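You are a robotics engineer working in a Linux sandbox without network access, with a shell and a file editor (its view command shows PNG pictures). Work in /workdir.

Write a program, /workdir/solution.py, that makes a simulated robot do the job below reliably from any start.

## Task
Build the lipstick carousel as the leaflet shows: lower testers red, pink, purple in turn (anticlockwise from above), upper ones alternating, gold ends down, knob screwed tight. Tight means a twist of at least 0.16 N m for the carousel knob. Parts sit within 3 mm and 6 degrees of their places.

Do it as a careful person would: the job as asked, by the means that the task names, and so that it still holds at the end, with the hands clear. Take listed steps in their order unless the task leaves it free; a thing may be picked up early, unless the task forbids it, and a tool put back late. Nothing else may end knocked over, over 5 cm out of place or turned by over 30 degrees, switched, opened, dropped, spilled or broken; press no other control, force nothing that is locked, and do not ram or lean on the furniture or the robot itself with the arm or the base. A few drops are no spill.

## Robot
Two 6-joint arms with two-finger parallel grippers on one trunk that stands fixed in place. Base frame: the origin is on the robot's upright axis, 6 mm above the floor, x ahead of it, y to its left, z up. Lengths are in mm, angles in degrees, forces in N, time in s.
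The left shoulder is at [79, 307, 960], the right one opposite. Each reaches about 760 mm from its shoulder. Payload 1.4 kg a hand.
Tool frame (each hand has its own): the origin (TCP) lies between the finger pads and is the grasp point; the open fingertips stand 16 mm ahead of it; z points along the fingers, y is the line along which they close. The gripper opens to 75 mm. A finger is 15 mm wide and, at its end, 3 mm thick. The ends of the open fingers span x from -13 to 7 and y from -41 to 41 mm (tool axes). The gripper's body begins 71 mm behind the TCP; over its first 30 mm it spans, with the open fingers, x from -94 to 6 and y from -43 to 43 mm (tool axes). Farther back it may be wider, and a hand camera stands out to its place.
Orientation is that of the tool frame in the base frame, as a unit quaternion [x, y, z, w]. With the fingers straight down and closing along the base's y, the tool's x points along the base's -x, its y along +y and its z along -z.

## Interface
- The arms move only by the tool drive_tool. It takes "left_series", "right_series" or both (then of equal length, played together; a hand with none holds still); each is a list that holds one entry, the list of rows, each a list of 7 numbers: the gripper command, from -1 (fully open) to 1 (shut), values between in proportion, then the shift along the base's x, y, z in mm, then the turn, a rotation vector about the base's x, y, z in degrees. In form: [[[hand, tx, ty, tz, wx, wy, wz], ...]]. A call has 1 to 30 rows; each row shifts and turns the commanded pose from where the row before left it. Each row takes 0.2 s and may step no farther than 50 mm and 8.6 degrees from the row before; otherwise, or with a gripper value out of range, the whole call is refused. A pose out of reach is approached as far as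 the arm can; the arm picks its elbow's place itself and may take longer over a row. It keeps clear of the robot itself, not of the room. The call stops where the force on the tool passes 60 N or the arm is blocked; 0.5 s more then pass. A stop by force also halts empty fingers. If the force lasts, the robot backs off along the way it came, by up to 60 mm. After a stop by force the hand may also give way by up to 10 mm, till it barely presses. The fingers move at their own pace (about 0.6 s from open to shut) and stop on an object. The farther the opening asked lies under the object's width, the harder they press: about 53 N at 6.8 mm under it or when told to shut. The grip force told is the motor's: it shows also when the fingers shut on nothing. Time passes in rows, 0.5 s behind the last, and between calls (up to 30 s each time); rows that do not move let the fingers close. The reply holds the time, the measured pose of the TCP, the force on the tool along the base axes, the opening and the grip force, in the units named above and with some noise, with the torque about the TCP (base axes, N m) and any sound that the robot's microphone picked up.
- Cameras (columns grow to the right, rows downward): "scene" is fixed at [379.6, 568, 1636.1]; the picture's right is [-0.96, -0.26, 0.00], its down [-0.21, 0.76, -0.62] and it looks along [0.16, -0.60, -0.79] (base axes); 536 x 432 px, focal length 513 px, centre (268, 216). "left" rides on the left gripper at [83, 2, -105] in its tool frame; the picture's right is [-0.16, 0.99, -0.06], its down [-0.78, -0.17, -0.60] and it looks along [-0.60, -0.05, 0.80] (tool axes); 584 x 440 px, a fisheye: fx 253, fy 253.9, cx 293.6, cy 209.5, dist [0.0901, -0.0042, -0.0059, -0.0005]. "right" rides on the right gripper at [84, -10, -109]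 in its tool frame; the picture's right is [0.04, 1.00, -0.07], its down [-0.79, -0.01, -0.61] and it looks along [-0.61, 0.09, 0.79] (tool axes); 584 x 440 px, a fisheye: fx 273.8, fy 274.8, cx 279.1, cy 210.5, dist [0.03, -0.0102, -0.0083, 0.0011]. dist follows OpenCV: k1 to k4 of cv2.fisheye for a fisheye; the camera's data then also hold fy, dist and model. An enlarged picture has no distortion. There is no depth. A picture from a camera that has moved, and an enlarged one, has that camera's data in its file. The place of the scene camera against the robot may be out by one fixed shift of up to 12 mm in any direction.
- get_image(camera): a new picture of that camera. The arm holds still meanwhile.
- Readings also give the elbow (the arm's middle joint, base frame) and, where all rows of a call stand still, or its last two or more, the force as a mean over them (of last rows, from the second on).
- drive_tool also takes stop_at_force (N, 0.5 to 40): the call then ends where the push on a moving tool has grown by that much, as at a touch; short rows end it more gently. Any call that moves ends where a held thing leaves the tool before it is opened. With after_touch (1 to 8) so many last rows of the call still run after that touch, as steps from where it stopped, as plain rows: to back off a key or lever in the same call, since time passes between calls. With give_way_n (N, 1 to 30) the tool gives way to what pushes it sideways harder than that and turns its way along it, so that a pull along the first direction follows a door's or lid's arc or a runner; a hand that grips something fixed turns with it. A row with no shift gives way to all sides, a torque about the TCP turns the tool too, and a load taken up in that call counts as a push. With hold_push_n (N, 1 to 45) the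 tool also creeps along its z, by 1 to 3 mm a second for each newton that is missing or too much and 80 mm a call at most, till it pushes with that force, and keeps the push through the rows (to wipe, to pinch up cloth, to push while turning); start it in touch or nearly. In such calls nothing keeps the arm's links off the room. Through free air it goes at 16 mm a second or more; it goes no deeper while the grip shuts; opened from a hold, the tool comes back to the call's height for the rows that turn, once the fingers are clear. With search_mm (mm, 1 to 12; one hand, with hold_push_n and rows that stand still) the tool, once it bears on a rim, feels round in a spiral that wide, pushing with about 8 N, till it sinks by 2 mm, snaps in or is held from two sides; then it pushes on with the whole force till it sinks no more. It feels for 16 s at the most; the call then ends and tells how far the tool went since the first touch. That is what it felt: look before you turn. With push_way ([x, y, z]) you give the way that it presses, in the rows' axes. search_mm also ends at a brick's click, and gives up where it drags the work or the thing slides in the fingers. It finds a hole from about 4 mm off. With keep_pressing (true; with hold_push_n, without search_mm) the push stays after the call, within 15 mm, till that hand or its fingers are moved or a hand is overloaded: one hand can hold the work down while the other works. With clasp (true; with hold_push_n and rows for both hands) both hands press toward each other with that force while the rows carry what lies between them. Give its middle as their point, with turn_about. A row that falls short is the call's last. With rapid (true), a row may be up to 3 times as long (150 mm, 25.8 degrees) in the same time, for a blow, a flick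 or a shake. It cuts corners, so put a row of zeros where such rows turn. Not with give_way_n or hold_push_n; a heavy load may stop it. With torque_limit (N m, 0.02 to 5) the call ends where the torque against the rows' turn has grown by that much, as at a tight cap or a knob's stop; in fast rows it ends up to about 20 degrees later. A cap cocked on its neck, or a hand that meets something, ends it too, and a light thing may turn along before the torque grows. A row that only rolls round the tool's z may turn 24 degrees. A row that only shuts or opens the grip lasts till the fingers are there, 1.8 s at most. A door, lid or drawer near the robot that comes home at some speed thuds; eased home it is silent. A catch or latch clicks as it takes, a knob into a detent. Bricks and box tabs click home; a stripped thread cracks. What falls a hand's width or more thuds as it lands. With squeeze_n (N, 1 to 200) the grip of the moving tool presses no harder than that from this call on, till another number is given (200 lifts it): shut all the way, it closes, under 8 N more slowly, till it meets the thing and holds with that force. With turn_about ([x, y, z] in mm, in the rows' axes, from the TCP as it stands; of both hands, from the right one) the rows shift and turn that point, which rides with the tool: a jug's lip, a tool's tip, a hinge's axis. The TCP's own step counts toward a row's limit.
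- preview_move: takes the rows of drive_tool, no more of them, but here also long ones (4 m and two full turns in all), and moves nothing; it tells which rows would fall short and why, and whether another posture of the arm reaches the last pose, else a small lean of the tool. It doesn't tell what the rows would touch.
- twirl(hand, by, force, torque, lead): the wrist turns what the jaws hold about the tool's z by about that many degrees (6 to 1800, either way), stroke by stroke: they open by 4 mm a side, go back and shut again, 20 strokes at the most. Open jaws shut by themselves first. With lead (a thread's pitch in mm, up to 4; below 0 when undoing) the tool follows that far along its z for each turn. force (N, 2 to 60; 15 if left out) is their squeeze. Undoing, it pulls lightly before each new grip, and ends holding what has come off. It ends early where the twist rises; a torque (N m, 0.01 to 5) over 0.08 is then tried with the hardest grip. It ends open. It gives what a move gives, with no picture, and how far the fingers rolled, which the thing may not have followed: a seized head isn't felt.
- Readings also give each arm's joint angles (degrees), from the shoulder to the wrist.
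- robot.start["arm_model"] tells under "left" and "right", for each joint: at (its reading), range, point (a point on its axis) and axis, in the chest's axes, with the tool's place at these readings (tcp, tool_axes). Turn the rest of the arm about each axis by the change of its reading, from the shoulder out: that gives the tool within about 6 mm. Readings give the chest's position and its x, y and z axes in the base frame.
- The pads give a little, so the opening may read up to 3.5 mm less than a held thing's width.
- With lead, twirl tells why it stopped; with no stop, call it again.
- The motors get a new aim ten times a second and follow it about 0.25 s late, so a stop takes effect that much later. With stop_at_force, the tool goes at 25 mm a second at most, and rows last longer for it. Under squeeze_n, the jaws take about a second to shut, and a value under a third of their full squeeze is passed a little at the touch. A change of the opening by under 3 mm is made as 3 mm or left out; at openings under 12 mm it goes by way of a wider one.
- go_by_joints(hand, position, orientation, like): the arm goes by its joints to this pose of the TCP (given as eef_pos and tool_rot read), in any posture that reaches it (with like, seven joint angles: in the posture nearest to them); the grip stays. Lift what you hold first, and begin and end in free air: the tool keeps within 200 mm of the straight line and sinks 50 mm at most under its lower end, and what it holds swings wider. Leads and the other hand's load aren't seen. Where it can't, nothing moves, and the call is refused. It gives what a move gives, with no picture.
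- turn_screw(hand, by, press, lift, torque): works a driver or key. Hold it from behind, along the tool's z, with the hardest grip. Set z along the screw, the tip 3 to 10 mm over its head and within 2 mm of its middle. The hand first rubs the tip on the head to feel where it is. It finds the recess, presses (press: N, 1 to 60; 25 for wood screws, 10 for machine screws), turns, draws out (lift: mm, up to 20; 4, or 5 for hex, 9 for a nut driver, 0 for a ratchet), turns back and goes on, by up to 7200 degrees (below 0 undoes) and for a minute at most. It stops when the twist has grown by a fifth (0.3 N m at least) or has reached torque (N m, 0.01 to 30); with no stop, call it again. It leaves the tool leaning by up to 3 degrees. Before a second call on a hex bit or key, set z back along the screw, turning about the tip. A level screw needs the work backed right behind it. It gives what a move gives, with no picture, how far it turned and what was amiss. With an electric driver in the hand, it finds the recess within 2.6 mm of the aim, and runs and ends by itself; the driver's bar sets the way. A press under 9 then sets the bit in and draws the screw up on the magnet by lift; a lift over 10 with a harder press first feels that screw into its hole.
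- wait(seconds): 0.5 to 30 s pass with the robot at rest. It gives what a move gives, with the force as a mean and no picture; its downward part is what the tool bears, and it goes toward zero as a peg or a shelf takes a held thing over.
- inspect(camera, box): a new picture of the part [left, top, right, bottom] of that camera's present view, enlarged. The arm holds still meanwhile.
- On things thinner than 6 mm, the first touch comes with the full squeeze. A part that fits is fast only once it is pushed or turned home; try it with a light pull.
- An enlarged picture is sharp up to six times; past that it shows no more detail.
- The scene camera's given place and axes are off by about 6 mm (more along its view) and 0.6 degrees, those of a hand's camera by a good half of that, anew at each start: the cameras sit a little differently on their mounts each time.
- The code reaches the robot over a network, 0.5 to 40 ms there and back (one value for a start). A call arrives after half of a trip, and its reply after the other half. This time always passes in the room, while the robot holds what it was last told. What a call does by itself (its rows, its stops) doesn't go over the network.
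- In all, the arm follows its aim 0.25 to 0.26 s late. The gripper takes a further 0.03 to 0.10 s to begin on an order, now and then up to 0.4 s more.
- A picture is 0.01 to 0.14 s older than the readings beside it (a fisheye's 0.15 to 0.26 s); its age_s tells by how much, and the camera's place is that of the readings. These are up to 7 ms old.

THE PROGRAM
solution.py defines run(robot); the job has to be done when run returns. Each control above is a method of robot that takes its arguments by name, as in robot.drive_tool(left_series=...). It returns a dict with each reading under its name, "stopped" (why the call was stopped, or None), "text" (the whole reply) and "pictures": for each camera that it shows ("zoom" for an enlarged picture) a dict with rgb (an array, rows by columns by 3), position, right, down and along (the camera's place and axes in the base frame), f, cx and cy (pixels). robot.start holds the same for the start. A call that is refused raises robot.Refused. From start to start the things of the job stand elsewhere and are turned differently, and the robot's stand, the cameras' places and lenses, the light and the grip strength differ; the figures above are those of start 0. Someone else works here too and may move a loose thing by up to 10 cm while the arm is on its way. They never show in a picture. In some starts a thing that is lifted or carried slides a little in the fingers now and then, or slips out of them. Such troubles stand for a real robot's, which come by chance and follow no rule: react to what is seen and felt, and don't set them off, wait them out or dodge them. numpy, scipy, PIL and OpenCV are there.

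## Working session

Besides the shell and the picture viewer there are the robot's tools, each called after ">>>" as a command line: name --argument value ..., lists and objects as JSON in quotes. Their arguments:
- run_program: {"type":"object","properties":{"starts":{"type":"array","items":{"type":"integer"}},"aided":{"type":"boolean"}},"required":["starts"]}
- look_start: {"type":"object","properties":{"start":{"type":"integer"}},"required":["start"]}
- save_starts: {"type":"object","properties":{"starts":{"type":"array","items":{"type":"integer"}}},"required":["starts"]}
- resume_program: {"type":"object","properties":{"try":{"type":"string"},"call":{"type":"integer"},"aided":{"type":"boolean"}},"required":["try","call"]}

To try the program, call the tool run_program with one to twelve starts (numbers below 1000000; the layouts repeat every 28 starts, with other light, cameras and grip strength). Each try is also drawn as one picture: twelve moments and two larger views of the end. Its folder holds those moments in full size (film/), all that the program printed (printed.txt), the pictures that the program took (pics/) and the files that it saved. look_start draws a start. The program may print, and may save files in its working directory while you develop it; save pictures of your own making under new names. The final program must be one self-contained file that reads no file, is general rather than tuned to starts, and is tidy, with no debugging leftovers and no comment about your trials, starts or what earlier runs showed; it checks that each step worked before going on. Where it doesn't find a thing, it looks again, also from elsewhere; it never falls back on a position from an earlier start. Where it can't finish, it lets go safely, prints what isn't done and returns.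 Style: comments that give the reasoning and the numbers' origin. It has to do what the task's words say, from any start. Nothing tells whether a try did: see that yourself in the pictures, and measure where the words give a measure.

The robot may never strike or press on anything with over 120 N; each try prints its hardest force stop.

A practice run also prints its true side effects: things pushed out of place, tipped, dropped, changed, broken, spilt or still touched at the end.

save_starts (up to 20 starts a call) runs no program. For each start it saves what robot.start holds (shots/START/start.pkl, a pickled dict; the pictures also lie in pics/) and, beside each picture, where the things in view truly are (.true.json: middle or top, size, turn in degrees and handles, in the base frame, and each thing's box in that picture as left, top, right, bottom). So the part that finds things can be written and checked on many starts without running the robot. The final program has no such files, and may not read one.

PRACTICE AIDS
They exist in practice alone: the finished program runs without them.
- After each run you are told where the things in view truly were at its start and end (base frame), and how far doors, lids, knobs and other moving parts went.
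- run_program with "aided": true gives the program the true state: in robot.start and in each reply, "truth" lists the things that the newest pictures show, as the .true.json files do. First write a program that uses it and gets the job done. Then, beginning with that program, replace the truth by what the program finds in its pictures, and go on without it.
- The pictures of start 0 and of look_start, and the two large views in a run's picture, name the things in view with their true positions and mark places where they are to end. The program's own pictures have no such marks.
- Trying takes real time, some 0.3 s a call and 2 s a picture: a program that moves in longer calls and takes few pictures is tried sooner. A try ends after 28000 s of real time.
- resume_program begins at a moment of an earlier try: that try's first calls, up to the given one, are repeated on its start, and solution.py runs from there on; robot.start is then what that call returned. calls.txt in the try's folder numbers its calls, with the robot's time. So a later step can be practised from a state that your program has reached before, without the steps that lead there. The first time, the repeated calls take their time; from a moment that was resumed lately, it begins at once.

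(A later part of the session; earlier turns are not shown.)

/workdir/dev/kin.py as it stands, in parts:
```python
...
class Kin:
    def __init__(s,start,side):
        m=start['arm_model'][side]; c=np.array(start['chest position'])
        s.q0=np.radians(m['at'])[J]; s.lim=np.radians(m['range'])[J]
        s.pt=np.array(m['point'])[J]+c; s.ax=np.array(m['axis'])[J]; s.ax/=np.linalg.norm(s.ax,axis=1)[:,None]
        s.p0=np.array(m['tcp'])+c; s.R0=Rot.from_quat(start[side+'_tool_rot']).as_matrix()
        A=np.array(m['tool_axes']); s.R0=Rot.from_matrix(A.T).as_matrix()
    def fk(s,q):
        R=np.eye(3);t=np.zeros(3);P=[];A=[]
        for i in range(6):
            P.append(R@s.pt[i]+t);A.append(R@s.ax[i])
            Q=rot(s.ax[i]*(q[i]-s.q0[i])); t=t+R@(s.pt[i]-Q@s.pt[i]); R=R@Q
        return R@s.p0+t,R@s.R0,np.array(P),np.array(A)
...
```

View /workdir/dev/all12.png

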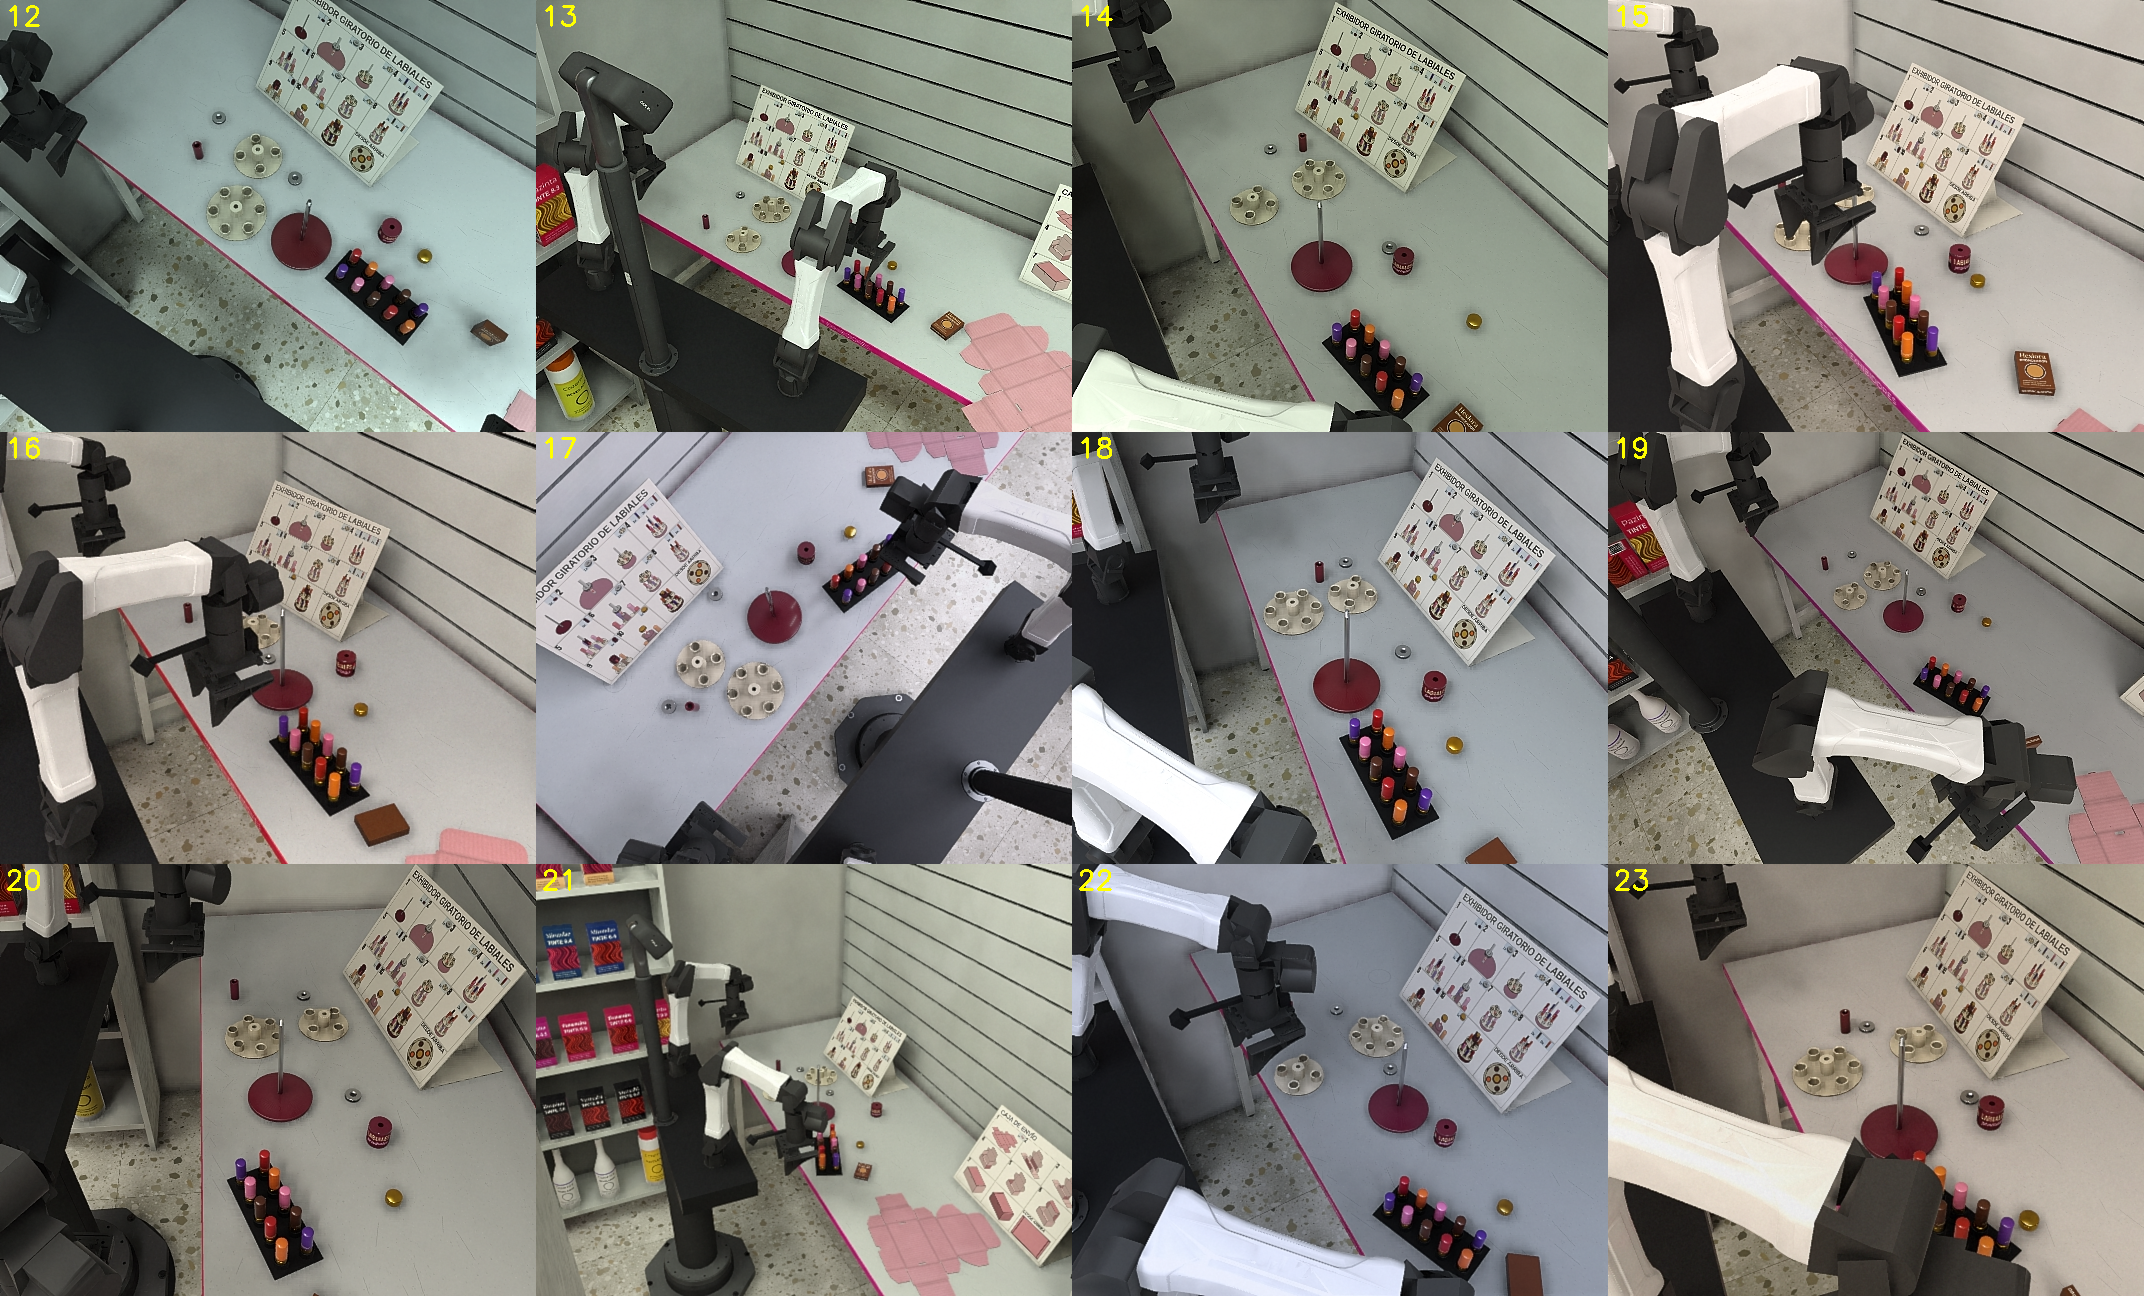

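```bash
cd /workdir; cat > dev/exp_base.py <<'E'
import numpy as np, cv2, time, os, pickle
from scipy.spatial.transform import Rotation as Rot
def rot(v): return Rot.from_rotvec(v).as_matrix()
def att(psi,th,roll=0):
    return rot([0,0,np.radians(psi)])@rot([0,-np.radians(th),0])@np.diag([-1.,1,-1])@rot([0,0,np.radians(roll)])
class X:
    def __init__(s,robot):
        s.robot=robot; s.r=robot.start; s.g={'left':-1,'right':-1}; s.log=[]
    def pose(s,a): return np.array(s.r[a+'_eef_pos']),Rot.from_quat(s.r[a+'_tool_rot']).as_matrix()
    def drive(s,a,rows,**k):
        s.r=s.robot.drive_tool(**{a+'_series':[[[float(v) for v in r] for r in rows]]},**k)
        if s.r['stopped']: print('STOP',s.r['stopped'])
        return s.r
    def go(s,a,p,R,n=2,step=30,**k):
        for i in range(n):
            p0,R0=s.pose(a); d=np.array(p)-p0; w=Rot.from_matrix(R@R0.T).as_rotvec(degrees=True)
            m=int(max(1,np.ceil(np.linalg.norm(d)/step),np.ceil(np.linalg.norm(w)/7)))
            if i and np.linalg.norm(d)<1: break
            s.drive(a,[[s.g[a],*(d/m),*(w/m)]]*m,**k)
            if s.r['stopped']: break
    def grip(s,a,g,**k):
        s.g[a]=g; s.drive(a,[[g,0,0,0,0,0,0]],**k)
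    def shot(s,a,box,tag=''):
        z=s.robot.inspect(camera=a,box=[int(v) for v in box])['pictures']['zoom']
        s.log.append(dict(cam=a,pic=z,r={k:v for k,v in s.r.items() if k not in('pictures','text')},tag=tag,box=box)); return z
    def save(s): pickle.dump((({k:v for k,v in s.robot.start.items()}),s.log),open('log.pkl','wb'))
E
cat dev/exp_base.py > solution.py; cat >> solution.py <<'E'
def run(robot):
    x=X(robot); T=robot.start['truth']
    foot=[t for t in T if t['name']=='carousel foot'][0]; F=np.array(foot['centre']); tz,top=foot['foot_top_z']
    W=[130,30,450,330]
    for a,sg in(('left',1),('right',-1)):
        home=np.array([300,sg*330,tz+240]); x.go(a,home,att(0,30),1)
    for a,sg in(('left',1),('right',-1)):
        az=np.degrees(np.arctan2(F[1]-sg*300,F[0]-60))
        def at(psi,th,d,z,roll=0,off=(0,0,0),tag='cal'):
            h=np.radians(az+psi); p=np.array([F[0]-d*np.cos(h),F[1]-d*np.sin(h),z])+off
            x.go(a,p,att(az+psi,th,roll),1); x.drive(a,[[x.g[a],0,0,0,0,0,0]]); x.shot(a,W,tag)
        at(0,30,150,top); at(0,45,70,top-20)
        for off in((0,10,0),(0,20,0),(0,10,0),(0,0,0),(0,-10,0),(0,0,0),(10,0,0),(0,0,0),(-10,0,0),(0,0,0),(0,0,20),(0,0,40),(0,0,20),(0,0,0)):
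            at(0,45,70,top-20,off=off,tag='back')
        for psi,th,d,z,roll in[(25,45,70,0,0),(45,50,70,0,0),(45,70,70,-40,0),(20,75,70,-40,0),(0,75,70,-40,0),(-20,75,70,-40,0),(-45,70,70,-40,0),(-45,50,70,0,0),(-20,45,70,0,0),(0,45,90,0,30),(0,45,90,0,-30),(0,55,60,-90,0),(0,35,120,-100,0),(0,20,160,-100,0),(0,10,200,20,0)]:
            at(psi,th,d,top+z,roll)
        home=np.array([300,sg*330,tz+240]); x.go(a,home,att(0,30),1)
        for g in (-1,-0.5,0,0.5,1,-1):
            x.grip(a,g); x.drive(a,[[x.g[a],0,0,0,0,0,0]]); x.shot(a,[170,100,410,320],'fingers')
        for t in T:
            c=np.array(t['centre'])
            if t['name']=='carousel foot' or sg*c[1]<100 or ('tester' in t['name'] and 'red' not in t['name']): continue
            b=np.degrees(np.arctan2(c[1]-sg*300,c[0]-60))
            for psi,th,d,z in((0,35,80,110),(-sg*25,50,130,105)):
                h=np.radians(b+psi); p=np.array([c[0]-d*np.cos(h),c[1]-d*np.sin(h),tz+z])
                if np.hypot(p[0]-60,p[1]-sg*300)<380: th-=15
                x.go(a,p,att(b+psi,th),1); x.drive(a,[[x.g[a],0,0,0,0,0,0]]); x.shot(a,W,t['name']); x.shot(a,[190,10,390,200],'near '+t['name'])
        x.go(a,home,att(0,30),1)
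    x.save()
E
```

```text
(no output)
```

>>> run_program --starts '[4,9]' --aided true

```text
start 4: the program ran to its end; ended at 181 s after 284 calls; force stops 0; side effects: none; picture: runs/006_start4/film.png
truly, at the start (base frame, mm): carousel foot middle [501.0, -6.0, 860.0], turned -83.0 degrees; thrust ring middle [664.0, 50.0, 748.0], turned -90.0 degrees; thrust ring middle [607.0, 351.0, 748.0], turned -60.0 degrees; large carousel plate middle [625.0, 235.0, 763.0], turned -91.0 degrees; spacer tube middle [538.0, 321.0, 770.0], turned -87.0 degrees; small carousel plate middle [432.0, 227.0, 763.0], turned -89.0 degrees; sign drum middle [589.0, -202.0, 768.0], turned -74.0 degrees; red lipstick tester middle [446.0, -284.0, 785.0], turned -175.0 degrees; pink lipstick tester middle [495.0, -238.0, 785.0], turned -171.0 degrees; purple lipstick tester middle [444.0, -149.0, 785.0], turned 0.0 degrees; red lipstick tester middle [493.0, -148.0, 785.0], turned -155.0 degrees; pink lipstick tester middle [445.0, -194.0, 785.0], turned -152.0 degrees; purple lipstick tester middle [497.0, -328.0, 785.0], turned 179.0 degrees; orange lipstick tester middle [494.0, -193.0, 785.0], turned 114.0 degrees; brown lipstick tester middle [445.0, -239.0, 785.0], turned -62.0 degrees; orange lipstick tester middle [447.0, -329.0, 785.0], turned 145.0 degrees
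truly, at the end (base frame, mm): carousel foot middle [501.0, -6.0, 860.0], turned -83.0 degrees; thrust ring middle [664.0, 50.0, 748.0], turned -90.0 degrees; thrust ring middle [607.0, 351.0, 748.0], turned -60.0 degrees; large carousel plate middle [625.0, 235.0, 763.0], turned -91.0 degrees; spacer tube middle [538.0, 321.0, 770.0], turned -87.0 degrees; small carousel plate middle [432.0, 227.0, 763.0], turned -89.0 degrees; sign drum middle [589.0, -202.0, 768.0], turned -74.0 degrees; red lipstick tester middle [446.0, -284.0, 785.0], turned -175.0 degrees; pink lipstick tester middle [495.0, -238.0, 785.0], turned -171.0 degrees; purple lipstick tester middle [444.0, -149.0, 785.0], turned 0.0 degrees; red lipstick tester middle [493.0, -148.0, 785.0], turned -155.0 degrees; pink lipstick tester middle [445.0, -194.0, 785.0], turned -152.0 degrees; purple lipstick tester middle [497.0, -328.0, 785.0], turned 179.0 degrees; orange lipstick tester middle [494.0, -193.0, 785.0], turned 114.0 degrees; brown lipstick tester middle [445.0, -239.0, 785.0], turned -62.0 degrees; orange lipstick tester middle [447.0, -329.0, 785.0], turned 145.0 degrees

start 9: the program ran to its end; ended at 183 s after 284 calls; force stops 0; side effects: none; picture: runs/006_start9/film.png
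truly, at the start (base frame, mm): carousel foot middle [571.0, -7.0, 850.0], turned -98.0 degrees; thrust ring middle [739.0, 3.0, 741.0], turned -95.0 degrees; thrust ring middle [708.0, 306.0, 741.0], turned -83.0 degrees; large carousel plate middle [687.0, 204.0, 755.0], turned -67.0 degrees; spacer tube middle [583.0, 343.0, 763.0], turned -108.0 degrees; small carousel plate middle [523.0, 170.0, 755.0], turned -90.0 degrees; sign drum middle [615.0, -183.0, 761.0], turned -124.0 degrees; red lipstick tester middle [472.0, -292.0, 777.0], turned 75.0 degrees; pink lipstick tester middle [517.0, -245.0, 777.0], turned 167.0 degrees; purple lipstick tester middle [465.0, -161.0, 777.0], turned 125.0 degrees; red lipstick tester middle [512.0, -158.0, 777.0], turned 120.0 degrees; pink lipstick tester middle [467.0, -205.0, 777.0], turned 69.0 degrees; purple lipstick tester middle [522.0, -333.0, 777.0], turned -96.0 degrees; orange lipstick tester middle [515.0, -202.0, 777.0], turned -93.0 degrees; brown lipstick tester middle [469.0, -248.0, 777.0], turned -151.0 degrees; orange lipstick tester middle [474.0, -335.0, 777.0], turned -106.0 degrees
truly, at the end (base frame, mm): carousel foot middle [571.0, -7.0, 850.0], turned -98.0 degrees; thrust ring middle [739.0, 3.0, 741.0], turned -95.0 degrees; thrust ring middle [708.0, 306.0, 741.0], turned -83.0 degrees; large carousel plate middle [687.0, 204.0, 755.0], turned -67.0 degrees; spacer tube middle [583.0, 343.0, 763.0], turned -108.0 degrees; small carousel plate middle [523.0, 170.0, 755.0], turned -90.0 degrees; sign drum middle [615.0, -183.0, 761.0], turned -124.0 degrees; red lipstick tester middle [472.0, -292.0, 777.0], turned 75.0 degrees; pink lipstick tester middle [517.0, -245.0, 777.0],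 turned 167.0 degrees; purple lipstick tester middle [465.0, -161.0, 777.0], turned 125.0 degrees; red lipstick tester middle [512.0, -158.0, 777.0], turned 120.0 degrees; pink lipstick tester middle [467.0, -205.0, 777.0], turned 69.0 degrees; purple lipstick tester middle [522.0, -333.0, 777.0], turned -96.0 degrees; orange lipstick tester middle [515.0, -202.0, 777.0], turned -93.0 degrees; brown lipstick tester middle [469.0, -248.0, 777.0], turned -151.0 degrees; orange lipstick tester middle [474.0, -335.0, 777.0], turned -106.0 degrees
```

```bash
ls /workdir/runs
```

```text
002_start1
004_start4
005_start4
006_start4
006_start9
```

```bash
cd /workdir; cat > dev/lm.py <<'E'
import sys,pickle,cv2,numpy as np
st,log=pickle.load(open(sys.argv[1]+'/log.pkl','rb'))
n=int(sys.argv[2]); sz=int(sys.argv[3]); idx=[int(a) for a in sys.argv[4:]]
o=[]
for i in idx:
    im=log[i]['pic']['rgb'][:,:,::-1]; c=np.zeros((584,584,3),np.uint8); c[:im.shape[0],:im.shape[1]]=im
    c=cv2.resize(c,(sz,sz),interpolation=cv2.INTER_AREA if sz<584 else cv2.INTER_CUBIC); cv2.putText(c,f"{i} {log[i]['tag']} f{log[i]['pic']['f']:.0f}",(3,14),0,0.5,(0,255,255),1); o.append(c)
while len(o)%n:o.append(np.zeros_like(o[0]))
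cv2.imwrite('/workdir/dev/a.png',np.vstack([np.hstack(o[i:i+n]) for i in range(0,len(o),n)]))
E
python3 -c "
import pickle
st,log=pickle.load(open('runs/006_start4/log.pkl','rb'))
print([(i,l['tag']) for i,l in enumerate(log) if l['tag'] not in ('back','cal')])"; python3 dev/lm.py runs/006_start4 4 440 0 1 20 27 31 33 40 42 48 52 88 91
```

```text
[(31, 'fingers'), (32, 'fingers'), (33, 'fingers'), (34, 'fingers'), (35, 'fingers'), (36, 'fingers'), (37, 'thrust ring'), (38, 'near thrust ring'), (39, 'thrust ring'), (40, 'near thrust ring'), (41, 'large carousel plate'), (42, 'near large carousel plate'), (43, 'large carousel plate'), (44, 'near large carousel plate'), (45, 'spacer tube'), (46, 'near spacer tube'), (47, 'spacer tube'), (48, 'near spacer tube'), (49, 'small carousel plate'), (50, 'near small carousel plate'), (51, 'small carousel plate'), (52, 'near small carousel plate'), (84, 'fingers'), (85, 'fingers'), (86, 'fingers'), (87, 'fingers'), (88, 'fingers'), (89, 'fingers'), (90, 'sign drum'), (91, 'near sign drum'), (92, 'sign drum'), (93, 'near sign drum'), (94, 'red lipstick tester'), (95, 'near red lipstick tester'), (96, 'red lipstick tester'), (97, 'near red lipstick tester'), (98, 'red lipstick tester'), (99, 'near red lipstick tester'), (100, 'red lipstick tester'), (101, 'near red lipstick tester')]
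```

View /workdir/dev/a.png

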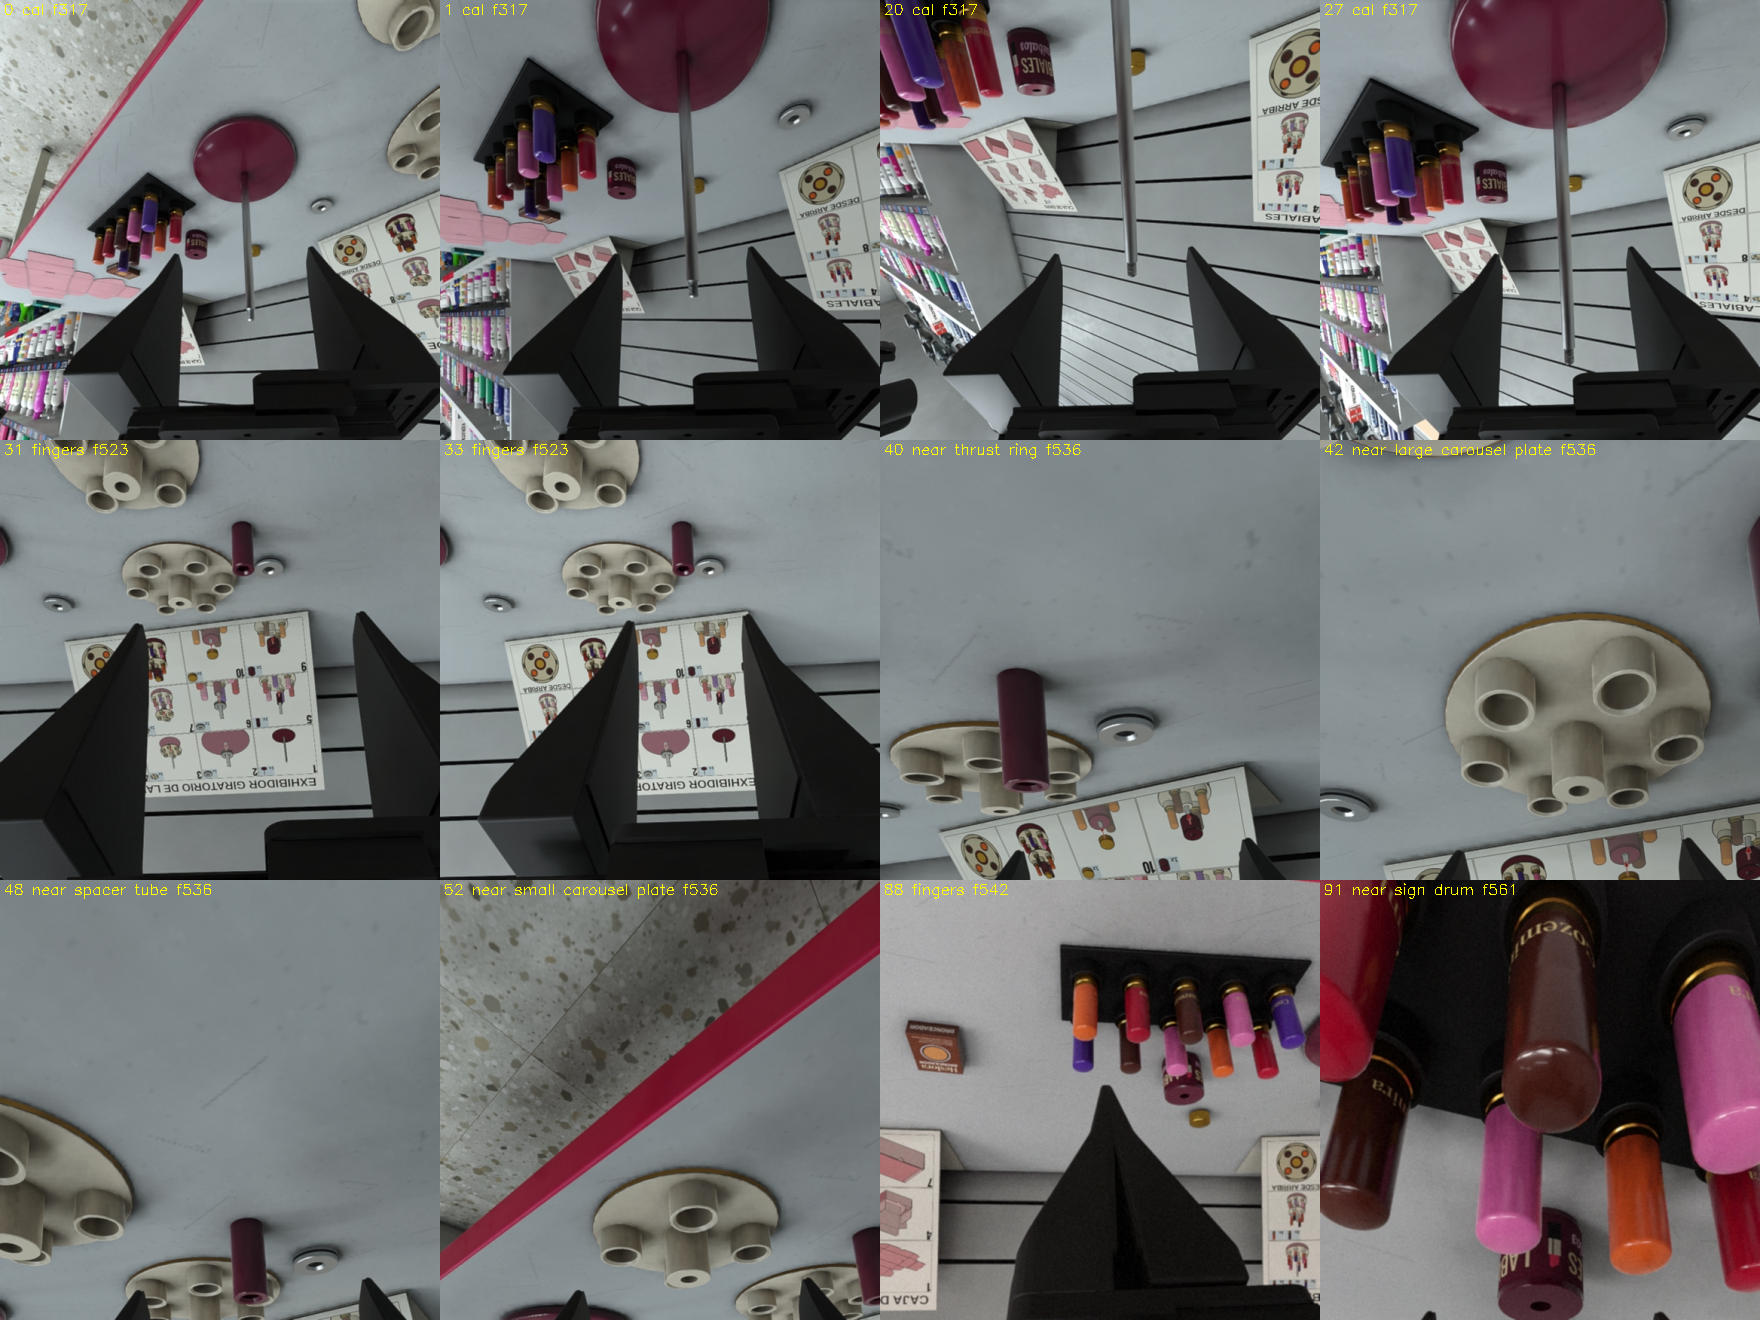

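```bash
cd /workdir/dev; cat > sfm.py <<'E'
import sys,pickle,cv2,numpy as np,time
from kin import *
import scipy.sparse as sp, scipy.sparse.linalg as spl
run=sys.argv[1]
st,log=pickle.load(open(run+'/log.pkl','rb'))
def camR(p):
    return Rot.from_matrix(np.c_[p['right'],p['down'],p['along']]).as_matrix()
sift=cv2.SIFT_create(1500,contrastThreshold=0.03,enable_precise_upscale=True)
F=[]
for l in log:
    p=l['pic']; g=cv2.cvtColor(p['rgb'],cv2.COLOR_RGB2GRAY)
    dark=cv2.morphologyEx((g<55).astype(np.uint8),cv2.MORPH_OPEN,np.ones((9,9)))
    m=1-cv2.dilate(dark,np.ones((21,21)))
    k,d=sift.detectAndCompute(g,m)
    keep=[i for i,q in enumerate(k) if q.size<10]
    uv=np.array([k[i].pt for i in keep]).reshape(-1,2)+0.5
    ray=np.c_[(uv-[p['cx'],p['cy']])/p['f'],np.ones(len(uv))]
    F.append((ray,d[keep] if len(keep) else None))
N=len(log); par={}
def find(a):
    while par.setdefault(a,a)!=a: par[a]=par[par[a]]; a=par[a]
    return a
bf=cv2.BFMatcher()
for i in range(N):
    for j in range(i+1,N):
        if len(F[i][0])<8 or len(F[j][0])<8: continue
        m=[a for a,b in bf.knnMatch(F[i][1],F[j][1],k=2) if a.distance<0.7*b.distance]
        if len(m)<12: continue
        a=np.array([F[i][0][q.queryIdx,:2] for q in m]);b=np.array([F[j][0][q.trainIdx,:2] for q in m])
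        E,inl=cv2.findEssentialMat(a,b,np.eye(3),cv2.USAC_ACCURATE,0.999,0.002)
        if inl is None or inl.sum()<12: continue
        for q,o in zip(m,inl.ravel()):
            if o: par[find((i,q.queryIdx))]=find((j,q.trainIdx))
tr={}
for a in list(par): tr.setdefault(find(a),[]).append(a)
tr=[t for t in tr.values() if len(t)>=4 and len({a for a,b in t})==len(t)]
R=np.array([camR(l['pic']) for l in log]);P=np.array([l['pic']['position'] for l in log]);R0=R.copy();P0=P.copy();f=np.array([l['pic']['f'] for l in log])
X=[];obs=[]
for t in tr:
    A=np.zeros((3,3));b=np.zeros(3)
    if np.ptp(P[[i for i,k in t]],axis=0).max()<80: continue
    for i,k in t:
        d=R[i]@F[i][0][k];d/=np.linalg.norm(d);M=np.eye(3)-np.outer(d,d);A+=M;b+=M@P[i]
    x=np.linalg.solve(A,b)
    if min((x-P[i])@R[i][:,2] for i,k in t)<80 or np.linalg.norm(x)>3000: continue
    for i,k in t: obs.append((i,len(X),*F[i][0][k,:2]))
    X.append(x)
X=np.array(X);obs=np.array(obs);ci=obs[:,0].astype(int);pi=obs[:,1].astype(int);uv=obs[:,2:];M=len(X);n=len(obs)
print(N,M,n)
def sk(v):
    z=np.zeros(len(v));return np.stack([np.c_[z,-v[:,2],v[:,1]],np.c_[v[:,2],z,-v[:,0]],np.c_[-v[:,1],v[:,0],z]],1)
for it in range(50):
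    d=X[pi]-P[ci];c=np.einsum('nij,ni->nj',R[ci],d);c[:,2]=np.maximum(c[:,2],20)
    r=(c[:,:2]/c[:,2:]-uv)*f[ci,None];e=np.linalg.norm(r,axis=1)
    s=max(0.4,20*0.75**it);w=1/np.sqrt(1+(e/s)**2)/0.3
    D=np.zeros((n,2,3));D[:,0,0]=D[:,1,1]=1;D[:,:,2]=-c[:,:2]/c[:,2:];D*=(f[ci]*w/c[:,2])[:,None,None]
    JX=D@R[ci].transpose(0,2,1);JW=JX@sk(d)
    vals=np.concatenate([-JX,JW,JX],2);cols=np.c_[ci[:,None]*6+np.arange(6),6*N+pi[:,None]*3+np.arange(3)]
    Jm=sp.csr_matrix((vals.ravel(),(np.repeat(np.arange(2*n),9),np.repeat(cols,2,0).ravel())),shape=(2*n,6*N+3*M))
    pw=np.r_[np.tile([1/15]*3+[1/0.2]*3,N),np.zeros(3*M)]**2
    pr=np.r_[np.c_[P-P0,Rot.from_matrix(R@R0.transpose(0,2,1)).as_rotvec()].ravel(),np.zeros(3*M)]
    H=(Jm.T@Jm+sp.diags(pw+1e-5)).tocsc();H=H+sp.diags(H.diagonal()*(1e-3*0.5**it))
    dx=-spl.spsolve(H,Jm.T@(r*w[:,None]).ravel()+pw*pr)
    dc=dx[:6*N].reshape(N,6);P+=dc[:,:3];R=Rot.from_rotvec(dc[:,3:]).as_matrix()@R;X+=dx[6*N:].reshape(M,3)
print('median',np.median(e),np.mean(e<1))
cnt=np.bincount(ci[e<1],minlength=N)
pickle.dump((P,R,cnt,X),open(run+'/sfm.pkl','wb'))
for i in range(N):
    if cnt[i]>20 and not log[i]['tag'].startswith('near') and log[i]['tag']!='fingers' and len(sys.argv)>2 and log[i]['cam']=='left': print(i,log[i]['tag'][:5],cnt[i],np.round(P0[i]).astype(int),np.round(P[i]-P0[i],1),np.round(Rot.from_matrix(R[i]@R0[i].T).as_rotvec(degrees=True),2))
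E
time python3 sfm.py ../runs/006_start4 v; python3 sfm.py ../runs/006_start9
```

```text
102 1374 13241
median 0.1573202419252632 0.9242504342572313
0 cal 233 [ 276  151 1030] [-4.1 -6.4 -6.8] [-1.04 -2.9  -1.62]
1 cal 247 [338 109 980] [-6.2 -5.5 -2.6] [-0.7  -3.   -1.96]
2 back 245 [336 119 972] [-5.9 -5.8 -2.6] [-0.67 -2.98 -2.08]
3 back 229 [338 128 980] [-5.8 -6.2 -2.4] [-0.63 -3.07 -2.02]
4 back 239 [335 123 979] [-5.2 -4.9 -2.3] [-0.7  -3.07 -1.85]
5 back 256 [338 109 978] [-5.5 -4.7 -2.8] [-0.76 -2.99 -1.91]
6 back 231 [337 100 977] [-5.6 -4.4 -2.8] [-0.76 -2.94 -1.91]
7 back 242 [336 108 975] [-6.2 -6.  -2.9] [-0.68 -2.95 -2.05]
8 back 240 [345 111 979] [-6.6 -5.8 -2.6] [-0.67 -3.04 -2.03]
9 back 247 [338 111 974] [-5.1 -4.6 -2.5] [-0.7  -2.98 -1.87]
10 back 266 [328 109 980] [-5.2 -4.7 -3. ] [-0.73 -2.96 -1.92]
11 back 244 [333 110 979] [-6.2 -5.8 -2.9] [-0.71 -3.01 -2.09]
12 back 268 [338 109 997] [-6.1 -5.8 -3.1] [-0.68 -2.99 -2.03]
13 back 263 [ 337  110 1014] [-6.8 -6.3 -3.8] [-0.66 -3.   -1.97]
14 back 257 [ 337  109 1000] [-6.3 -5.8 -3.1] [-0.69 -2.97 -1.96]
15 back 248 [337 110 980] [-6.4 -5.7 -2.7] [-0.69 -3.02 -2.03]
16 cal 108 [304  31 996] [-6.5 -2.4 -5.1] [-0.89 -2.57 -1.93]
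17 cal 117 [301 -40 986] [-7.6 -0.8 -4.6] [-0.94 -2.08 -1.76]
18 cal 89 [307 -42 897] [-5.5  0.7 -2.9] [-0.51 -2.27 -1.92]
19 cal 123 [313  44 890] [-4.5 -0.8  1.3] [-0.24 -3.02 -2.31]
20 cal 192 [342 107 888] [-4.6 -3.4  4.5] [-0.11 -3.34 -2.17]
21 cal 63 [389 153 892] [-3.8 -6.6  5.5] [-0.05 -3.7  -2.06]
22 cal 50 [468 188 900] [-3.  -8.   7.4] [-0.31 -3.66 -2.04]
24 cal 59 [388 158 995] [-6.2 -7.1 -0.7] [-0.57 -3.15 -1.76]
25 cal 78 [ 347  148 1005] [-7.1 -8.4 -2.5] [-0.71 -2.72 -1.9 ]
26 cal 84 [ 303   85 1005] [-6.3 -3.4 -4.4] [-0.65 -3.22 -2.03]
27 cal 226 [344 106 888] [-2.7 -3.1  1.7] [-0.5  -3.1  -1.91]
28 cal 214 [299 135 915] [-1.8 -4.2 -2.8] [-0.92 -2.88 -1.81]
29 cal 168 [280 149 954] [-2.2 -5.3 -5.7] [-1.18 -2.82 -1.64]
30 cal 132 [ 258  163 1088] [ -4.7  -6.8 -11.9] [-1.39 -2.73 -1.34]
37 thrus 71 [399 336 898] [-1.  -4.6  3. ] [-0.17 -3.59 -1.92]
39 thrus 86 [363 440 855] [ 1.9 -8.8  6.5] [ 0.58 -3.7  -1.86]
41 large 75 [420 261 898] [-2.6 -6.2  3. ] [-0.42 -3.42 -1.81]
43 large 102 [402 372 857] [ 0.6 -8.6  7. ] [ 0.22 -3.59 -1.86]
45 space 66 [332 314 896] [ 0.5 -4.4  2.1] [-0.22 -3.53 -1.82]
47 space 68 [303 419 892] [ 3.9 -8.1  1.9] [ 0.25 -3.81 -1.8 ]
49 small 170 [245 265 929] [ 0.8 -5.5 -4.8] [-0.85 -3.59 -1.68]
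51 small 307 [226 379 893] [ 5.5 -7.5 -1.2] [ 0.08 -3.96 -1.71]
102 1237 11094
median 0.1584206249248875 0.9061654948620876
real	2m41.193s
user	2m51.219s
sys	0m5.185s
```

```bash
cd /workdir/dev; cat > fitk.py <<'E'
import sys,pickle,numpy as np
from kin import *
from scipy.optimize import least_squares
np.set_printoptions(precision=2,suppress=True,linewidth=150)
def camR(p): return Rot.from_matrix(np.c_[p['right'],p['down'],p['along']]).as_matrix()
for run in sys.argv[1:]:
    st,log=pickle.load(open(run+'/log.pkl','rb'));P,R,cnt,X=pickle.load(open(run+'/sfm.pkl','rb'))
    D=[];K={a:Kin(st,a) for a in('left','right')};fe=[]
    prev={};sg={a:np.zeros(6) for a in K}
    for i,l in enumerate(log):
        a=l['cam'];q=np.radians(l['r'][a+'_joint angles'])[J];p,Rr,Pj,A=K[a].fk(q)
        fe.append(p-l['r'][a+'_eef_pos'])
        if a in prev: sg[a]=np.clip(sg[a]+np.degrees(q-prev[a])/0.1,-1,1)
        prev[a]=q
        if cnt[i]<60 or l['tag'].startswith('near') or l['tag']=='fingers':continue
        ms=[(2,1.0,(Pj[1]+Pj[2])/2),(3,1.0,(Pj[2]+Pj[3])/2),(4,0.4,Pj[4]),(5,0.4,Pj[5]),(6,0.7,p+Rr@[-40,0,-95])]
        tau=np.array([sum(A[j]@np.cross(c-Pj[j],[0,0,-9.81e-3*m]) for n,m,c in ms if n>j) for j in range(6)])
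        D.append((i,a=='right',Pj,A,tau,sg[a].copy(),l['pic']['position'],camR(l['pic']),Rr,p))
    for name,use in(('off+he',[1,0,0,0,0]),('+sag',[1,1,0,0,0]),('+back',[1,1,1,0,0]),('+base',[1,1,1,1,0]),('+geo',[1,1,1,1,1])):
        sig=np.r_[[3]*6,[.3*use[1]]*3,[2*use[1]]*3,[.3*use[2]]*6,[3]*3,[.4]*3,[3*use[3]]*3,[.5*use[3]]*3,[.5*use[4]]*18]
        n=len(sig)
        def res(x,full=False):
            o=[];W=rot(np.radians(x[3:6]))
            for i,a,Pj,A,tau,s,c,Rc,Rr,p in D:
                v=x[7+a*n:7+a*n+n]*sig
                dq=np.radians(v[:6]+v[6:12]*tau+v[12:18]*s)
                c=c+Rr@v[18:21];Rc=rot(Rr@np.radians(v[21:24]))@Rc
                Q=rot(A*dq[:,None])
                for j in range(5,-1,-1):
                    c=Pj[j]+Q[j]@(c-Pj[j]);Rc=Q[j]@Rc
                    if j: c=c+(Pj[j]-Pj[j-1])*v[30+j]/100
                B=rot(np.radians(v[27:30]));c=Pj[0]+B@(c-Pj[0])+v[24:27];Rc=B@Rc
                o.append(np.r_[(W@(P[i]-[400,0,900]))*(1+x[6]/100)+[400,0,900]+x[:3]-c,Rot.from_matrix(W@R[i]@Rc.T).as_rotvec(degrees=True)])
            o=np.array(o)
            if full:return o
            return np.r_[(o/([.4]*3+[.05]*3)).ravel(),x[7:]]
        x=least_squares(res,np.zeros(7+2*n),loss='soft_l1',f_scale=2,max_nfev=12).x
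        print(name,res(x,True).std(0),'world',x[:7])
        if name in('+back','+base'):
            for a in(0,1):
                v=x[7+a*n:7+a*n+n]*sig;print('   off',v[:6],'sag',v[6:12],'bl',v[12:18],'he',v[18:24],v[24:30])
        if name=='+back': pickle.dump(x[:7],open(run+'/world.pkl','wb'))
    print('fk vs read',np.abs(fe).max(0))
E
time python3 fitk.py ../runs/006_start4 ../runs/006_start9
```

```text
off+he [1.72 2.78 2.08 0.41 0.21 0.2 ] world [ 0.09 -0.08  0.05  0.03  1.52  0.17  0.48]
+sag [1.87 2.89 2.15 0.44 0.22 0.22] world [ 0.08 -0.07  0.05  0.07  1.4   0.19  0.41]
+back [1.81 2.83 2.17 0.44 0.22 0.21] world [ 0.08 -0.06  0.05  0.08  1.39  0.18  0.4 ]
   off [ 1.16 -0.95  1.   -1.8  -0.21 -0.63] sag [ 0.   -0.03  0.1  -0.19 -0.1   0.  ] bl [-0.05  0.01  0.   -0.02  0.01  0.02] he [ 0.18 -0.46  0.05 -0.01 -0.08  0.03] [ 0.  0. -0.  0. -0. -0.]
   off [ 0.74  0.66  0.13  0.13  2.05 -2.04] sag [ 0.    0.04  0.02  0.18 -0.18 -0.  ] bl [-0.05 -0.   -0.    0.    0.01 -0.02] he [-0.29  0.73  0.6   0.09 -0.01 -0.06] [0. 0. 0. 0. 0. 0.]
+base [1.78 2.78 2.06 0.42 0.19 0.19] world [ 0.07 -0.06  0.06  0.09  1.31  0.18  0.37]
   off [ 1.04 -0.89  0.95 -1.8  -0.36 -0.6 ] sag [-0.   -0.03  0.09 -0.2  -0.09  0.  ] bl [-0.05  0.01  0.   -0.02  0.01  0.02] he [ 0.19 -0.37  0.06 -0.01 -0.08  0.02] [-0.48 -0.18 -0.33  0.12 -0.16 -0.03]
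   off [ 0.61  0.6   0.19  0.09  1.91 -2.07] sag [ 0.    0.04  0.03  0.16 -0.17 -0.  ] bl [-0.05 -0.   -0.    0.    0.01 -0.02] he [-0.24  0.64  0.57  0.08 -0.01 -0.06] [-0.11  0.72 -0.17 -0.11 -0.08  0.02]
+geo [1.78 2.78 2.05 0.43 0.19 0.19] world [ 0.07 -0.06  0.05  0.08  1.31  0.18  0.37]
fk vs read [0.68 0.59 0.83]
off+he [2.34 2.66 1.5  0.35 0.26 0.31] world [-0.16  0.12 -0.08 -0.49  0.13 -0.11  0.07]
+sag [2.7  2.72 1.63 0.41 0.26 0.33] world [-0.08  0.05 -0.05 -0.41 -0.08  0.1   0.01]
+back [2.51 2.64 1.6  0.4  0.24 0.32] world [-0.09  0.06 -0.06 -0.43 -0.01  0.04  0.03]
   off [-0.66  0.94 -1.19  1.92  0.52 -1.44] sag [ 0.    0.09 -0.06  0.73 -0.16  0.  ] bl [-0.05 -0.01  0.    0.01  0.02  0.02] he [-0.85  0.16  0.3  -0.    0.04  0.02] [-0. -0.  0. -0.  0. -0.]
   off [-0.31 -0.5  -0.11  0.61  0.27  0.97] sag [ 0.   -0.01  0.02  0.55 -0.02  0.  ] bl [-0.05 -0.    0.01 -0.   -0.    0.  ] he [ 0.19 -0.24 -0.22 -0.01 -0.02  0.03] [0. 0. 0. 0. 0. 0.]
+base [2.47 2.56 1.54 0.39 0.24 0.31] world [-0.09  0.06 -0.05 -0.41  0.    0.03  0.03]
   off [-0.64  0.89 -1.04  1.88  0.49 -1.42] sag [ 0.    0.08 -0.06  0.71 -0.15  0.  ] bl [-0.05 -0.01  0.    0.01  0.02  0.02] he [-0.78  0.15  0.28 -0.    0.04  0.02] [ 0.77 -0.25  0.41  0.07 -0.03  0.02]
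   off [-0.3  -0.46 -0.11  0.6   0.22  1.02] sag [-0.   -0.01  0.02  0.54 -0.02  0.  ] bl [-0.05 -0.    0.01 -0.   -0.    0.  ] he [ 0.17 -0.23 -0.21 -0.01 -0.02  0.03] [ 0.03 -0.29  0.05 -0.03 -0.06 -0.01]
+geo [2.48 2.57 1.53 0.39 0.24 0.31] world [-0.09  0.06 -0.05 -0.4   0.01  0.03  0.02]
fk vs read [0.55 0.57 0.98]
real	1m38.275s
user	1m44.111s
sys	0m0.482s
```

```bash
cd /workdir/dev; python3 - <<'E'
s=open('fitk.py').read()
s=s.replace("x=least_squares(res,np.zeros(7+2*n),loss='soft_l1',f_scale=2,max_nfev=12).x","""x=np.zeros(7+2*n)
        for it in range(3):
            r=res(x);Jm=np.array([(res(x+1e-4*e)-r)/1e-4 if k<7 or sig[(k-7)%n] else np.r_[np.zeros(len(r)-2*n),e[7:]] for k,e in enumerate(np.eye(len(x)))]).T
            w=np.ones(len(r))
            for k in range(5):
                dx=-np.linalg.lstsq(Jm*w[:,None],r*w,rcond=None)[0];w=1/np.sqrt(1+((r+Jm@dx)/3)**2)
            x=x+dx""")
s=s.replace("        if name=='+back': pickle","        if name=='+geo' and run==sys.argv[1]: print(np.c_[[d[0] for d in D],res(x,True)][[0,1,3,6,*range(16,36)]])\n        if name=='+back': pickle")
open('fitk.py','w').write(s)
E
time python3 fitk.py ../runs/006_start4 ../runs/006_start9
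```

```text
off+he [0.6  0.84 0.67 0.07 0.13 0.11] world [  6.32 -10.22  -4.35  -0.47   2.32  -0.52   3.12]
+sag [0.62 0.85 0.64 0.05 0.05 0.1 ] world [ 5.93 -9.73 -4.78 -0.48  2.37 -0.46  2.98]
+back [0.53 0.56 0.63 0.05 0.05 0.08] world [ 5.77 -9.38 -4.85 -0.43  2.4  -0.47  2.86]
   off [ 1.11  0.16 -0.02 -2.1  -0.99 -0.47] sag [-0.    0.07  0.02  0.15  0.87  0.79] bl [-0.1  -0.01  0.01 -0.   -0.04 -0.02] he [-1.91 -0.48  0.97  0.36 -0.01  0.02] [-0. -0. -0.  0. -0.  0.]
   off [-1.18  0.73 -0.38  1.63  0.94 -2.9 ] sag [ 0.    0.06  0.    0.54  0.74 -0.51] bl [-0.12 -0.02 -0.01  0.01 -0.03 -0.03] he [ 0.41  1.31  3.18  0.28 -0.4  -0.08] [0. 0. 0. 0. 0. 0.]
+base [0.53 0.52 0.49 0.03 0.05 0.06] world [ 4.65 -9.65 -3.32 -0.57  2.39 -0.49  2.57]
   off [ 1.09 -0.28  0.24 -2.07 -1.   -0.48] sag [0.   0.07 0.02 0.15 0.69 0.89] bl [-0.1  -0.02  0.   -0.01 -0.04 -0.02] he [-2.03  0.07  1.07  0.36 -0.12  0.  ] [-0.26 -1.5   0.77 -0.01  0.19 -0.03]
   off [-1.24  0.35 -0.05  1.85  0.78 -2.83] sag [-0.    0.06 -0.    0.48  0.8  -0.5 ] bl [-0.13 -0.02 -0.    0.01 -0.03 -0.02] he [-0.65  0.81  2.24  0.25 -0.34 -0.06] [ 0.26  1.5  -0.77 -0.24 -0.25 -0.03]
+geo [0.5  0.51 0.47 0.03 0.04 0.06] world [ 4.36 -9.44 -3.81 -0.5   2.39 -0.48  2.48]
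[[ 0.    0.9  -0.01  0.06  0.   -0.01  0.15]
 [ 1.   -0.16  0.13 -0.09 -0.03 -0.02  0.07]
 [ 3.   -0.2  -0.17 -0.09  0.   -0.02  0.01]
 [ 6.   -0.33  0.19 -0.13 -0.03  0.    0.  ]
 [16.    0.04 -0.   -0.07 -0.02  0.04 -0.02]
 [17.    0.42 -0.02  1.25 -0.02  0.12  0.04]
 [18.    0.55 -0.14 -0.82  0.05 -0.06  0.08]
 [19.    0.72  0.74 -0.47 -0.03 -0.02 -0.11]
 [20.    0.13  0.11  0.47 -0.02  0.06 -0.03]
 [21.    1.37 -1.21 -0.68 -0.04 -0.02  0.01]
 [25.   -0.65 -0.76  0.18 -0.02 -0.    0.  ]
 [26.    0.25 -0.27 -0.28  0.04  0.07 -0.06]
 [27.    0.36  0.09  0.09  0.   -0.    0.07]
 [28.    0.03  0.07 -0.01  0.04 -0.02 -0.06]
 [29.    0.33 -0.31  0.27  0.04 -0.04 -0.13]
 [30.    1.71  0.26 -0.23 -0.01 -0.    0.07]
 [37.    0.18  1.38  0.25 -0.05  0.04 -0.15]
 [39.   -1.02  0.18  0.63 -0.    0.05  0.  ]
 [41.   -0.24 -0.69  0.53 -0.02  0.01 -0.02]
 [43.   -0.27  0.51  0.84 -0.    0.08  0.01]
 [45.   -0.02  0.77  0.9  -0.02  0.15 -0.04]
 [47.    0.32  0.29  0.66  0.01  0.03 -0.05]
 [49.   -0.46 -0.65 -0.24 -0.01 -0.04 -0.15]
 [51.    0.17 -0.04 -0.27  0.01 -0.01 -0.  ]]
fk vs read [0.68 0.59 0.83]
off+he [0.68 0.86 0.6  0.1  0.12 0.13] world [-12.82  10.78  -8.08  -0.5    2.3    0.3    1.1 ]
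+sag [0.57 0.87 0.56 0.06 0.06 0.12] world [-13.86  10.3   -7.1   -0.55   2.27   0.31   0.91]
+back [0.46 0.55 0.56 0.06 0.05 0.08] world [-13.61  10.32  -6.71  -0.56   2.22   0.28   0.77]
   off [-1.27 -0.07  0.84  3.46 -0.57 -0.99] sag [0.   0.06 0.02 0.29 0.99 1.08] bl [-0.12 -0.02  0.01  0.01 -0.01 -0.01] he [ 2.9   2.34  2.11  0.1  -0.32 -0.06] [-0.  0. -0. -0. -0. -0.]
   off [ 1.18 -0.17 -0.24  1.66  0.26  2.51] sag [-0.    0.1  -0.    0.36  1.2   0.05] bl [-0.13 -0.03 -0.    0.01 -0.05 -0.04] he [ 1.99 -0.42 -3.58  0.13  0.17  0.05] [ 0.  0. -0.  0.  0.  0.]
+base [0.43 0.53 0.51 0.03 0.05 0.07] world [-13.41  10.19  -6.75  -0.36   2.18   0.27   0.88]
   off [-1.19  0.25  0.79  3.57 -0.7  -0.87] sag [-0.    0.06 -0.    0.25  1.1   0.97] bl [-0.12 -0.02  0.02  0.01 -0.03 -0.01] he [ 2.46  1.87  1.78  0.07 -0.23 -0.05] [ 0.31  1.25 -0.34  0.18 -0.37  0.03]
   off [ 1.15 -0.13 -0.33  1.68  0.17  2.56] sag [ 0.    0.07 -0.    0.36  1.01 -0.14] bl [-0.13 -0.02  0.    0.   -0.05 -0.05] he [ 2.28 -0.01 -2.96  0.2   0.03  0.03] [-0.31 -1.25  0.34 -0.05  0.34  0.03]
+geo [0.43 0.52 0.51 0.03 0.05 0.07] world [-13.75  10.57  -7.11  -0.4    2.19   0.31   0.78]
fk vs read [0.55 0.57 0.98]
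real	0m17.930s
user	0m19.952s
sys	0m0.515s
```

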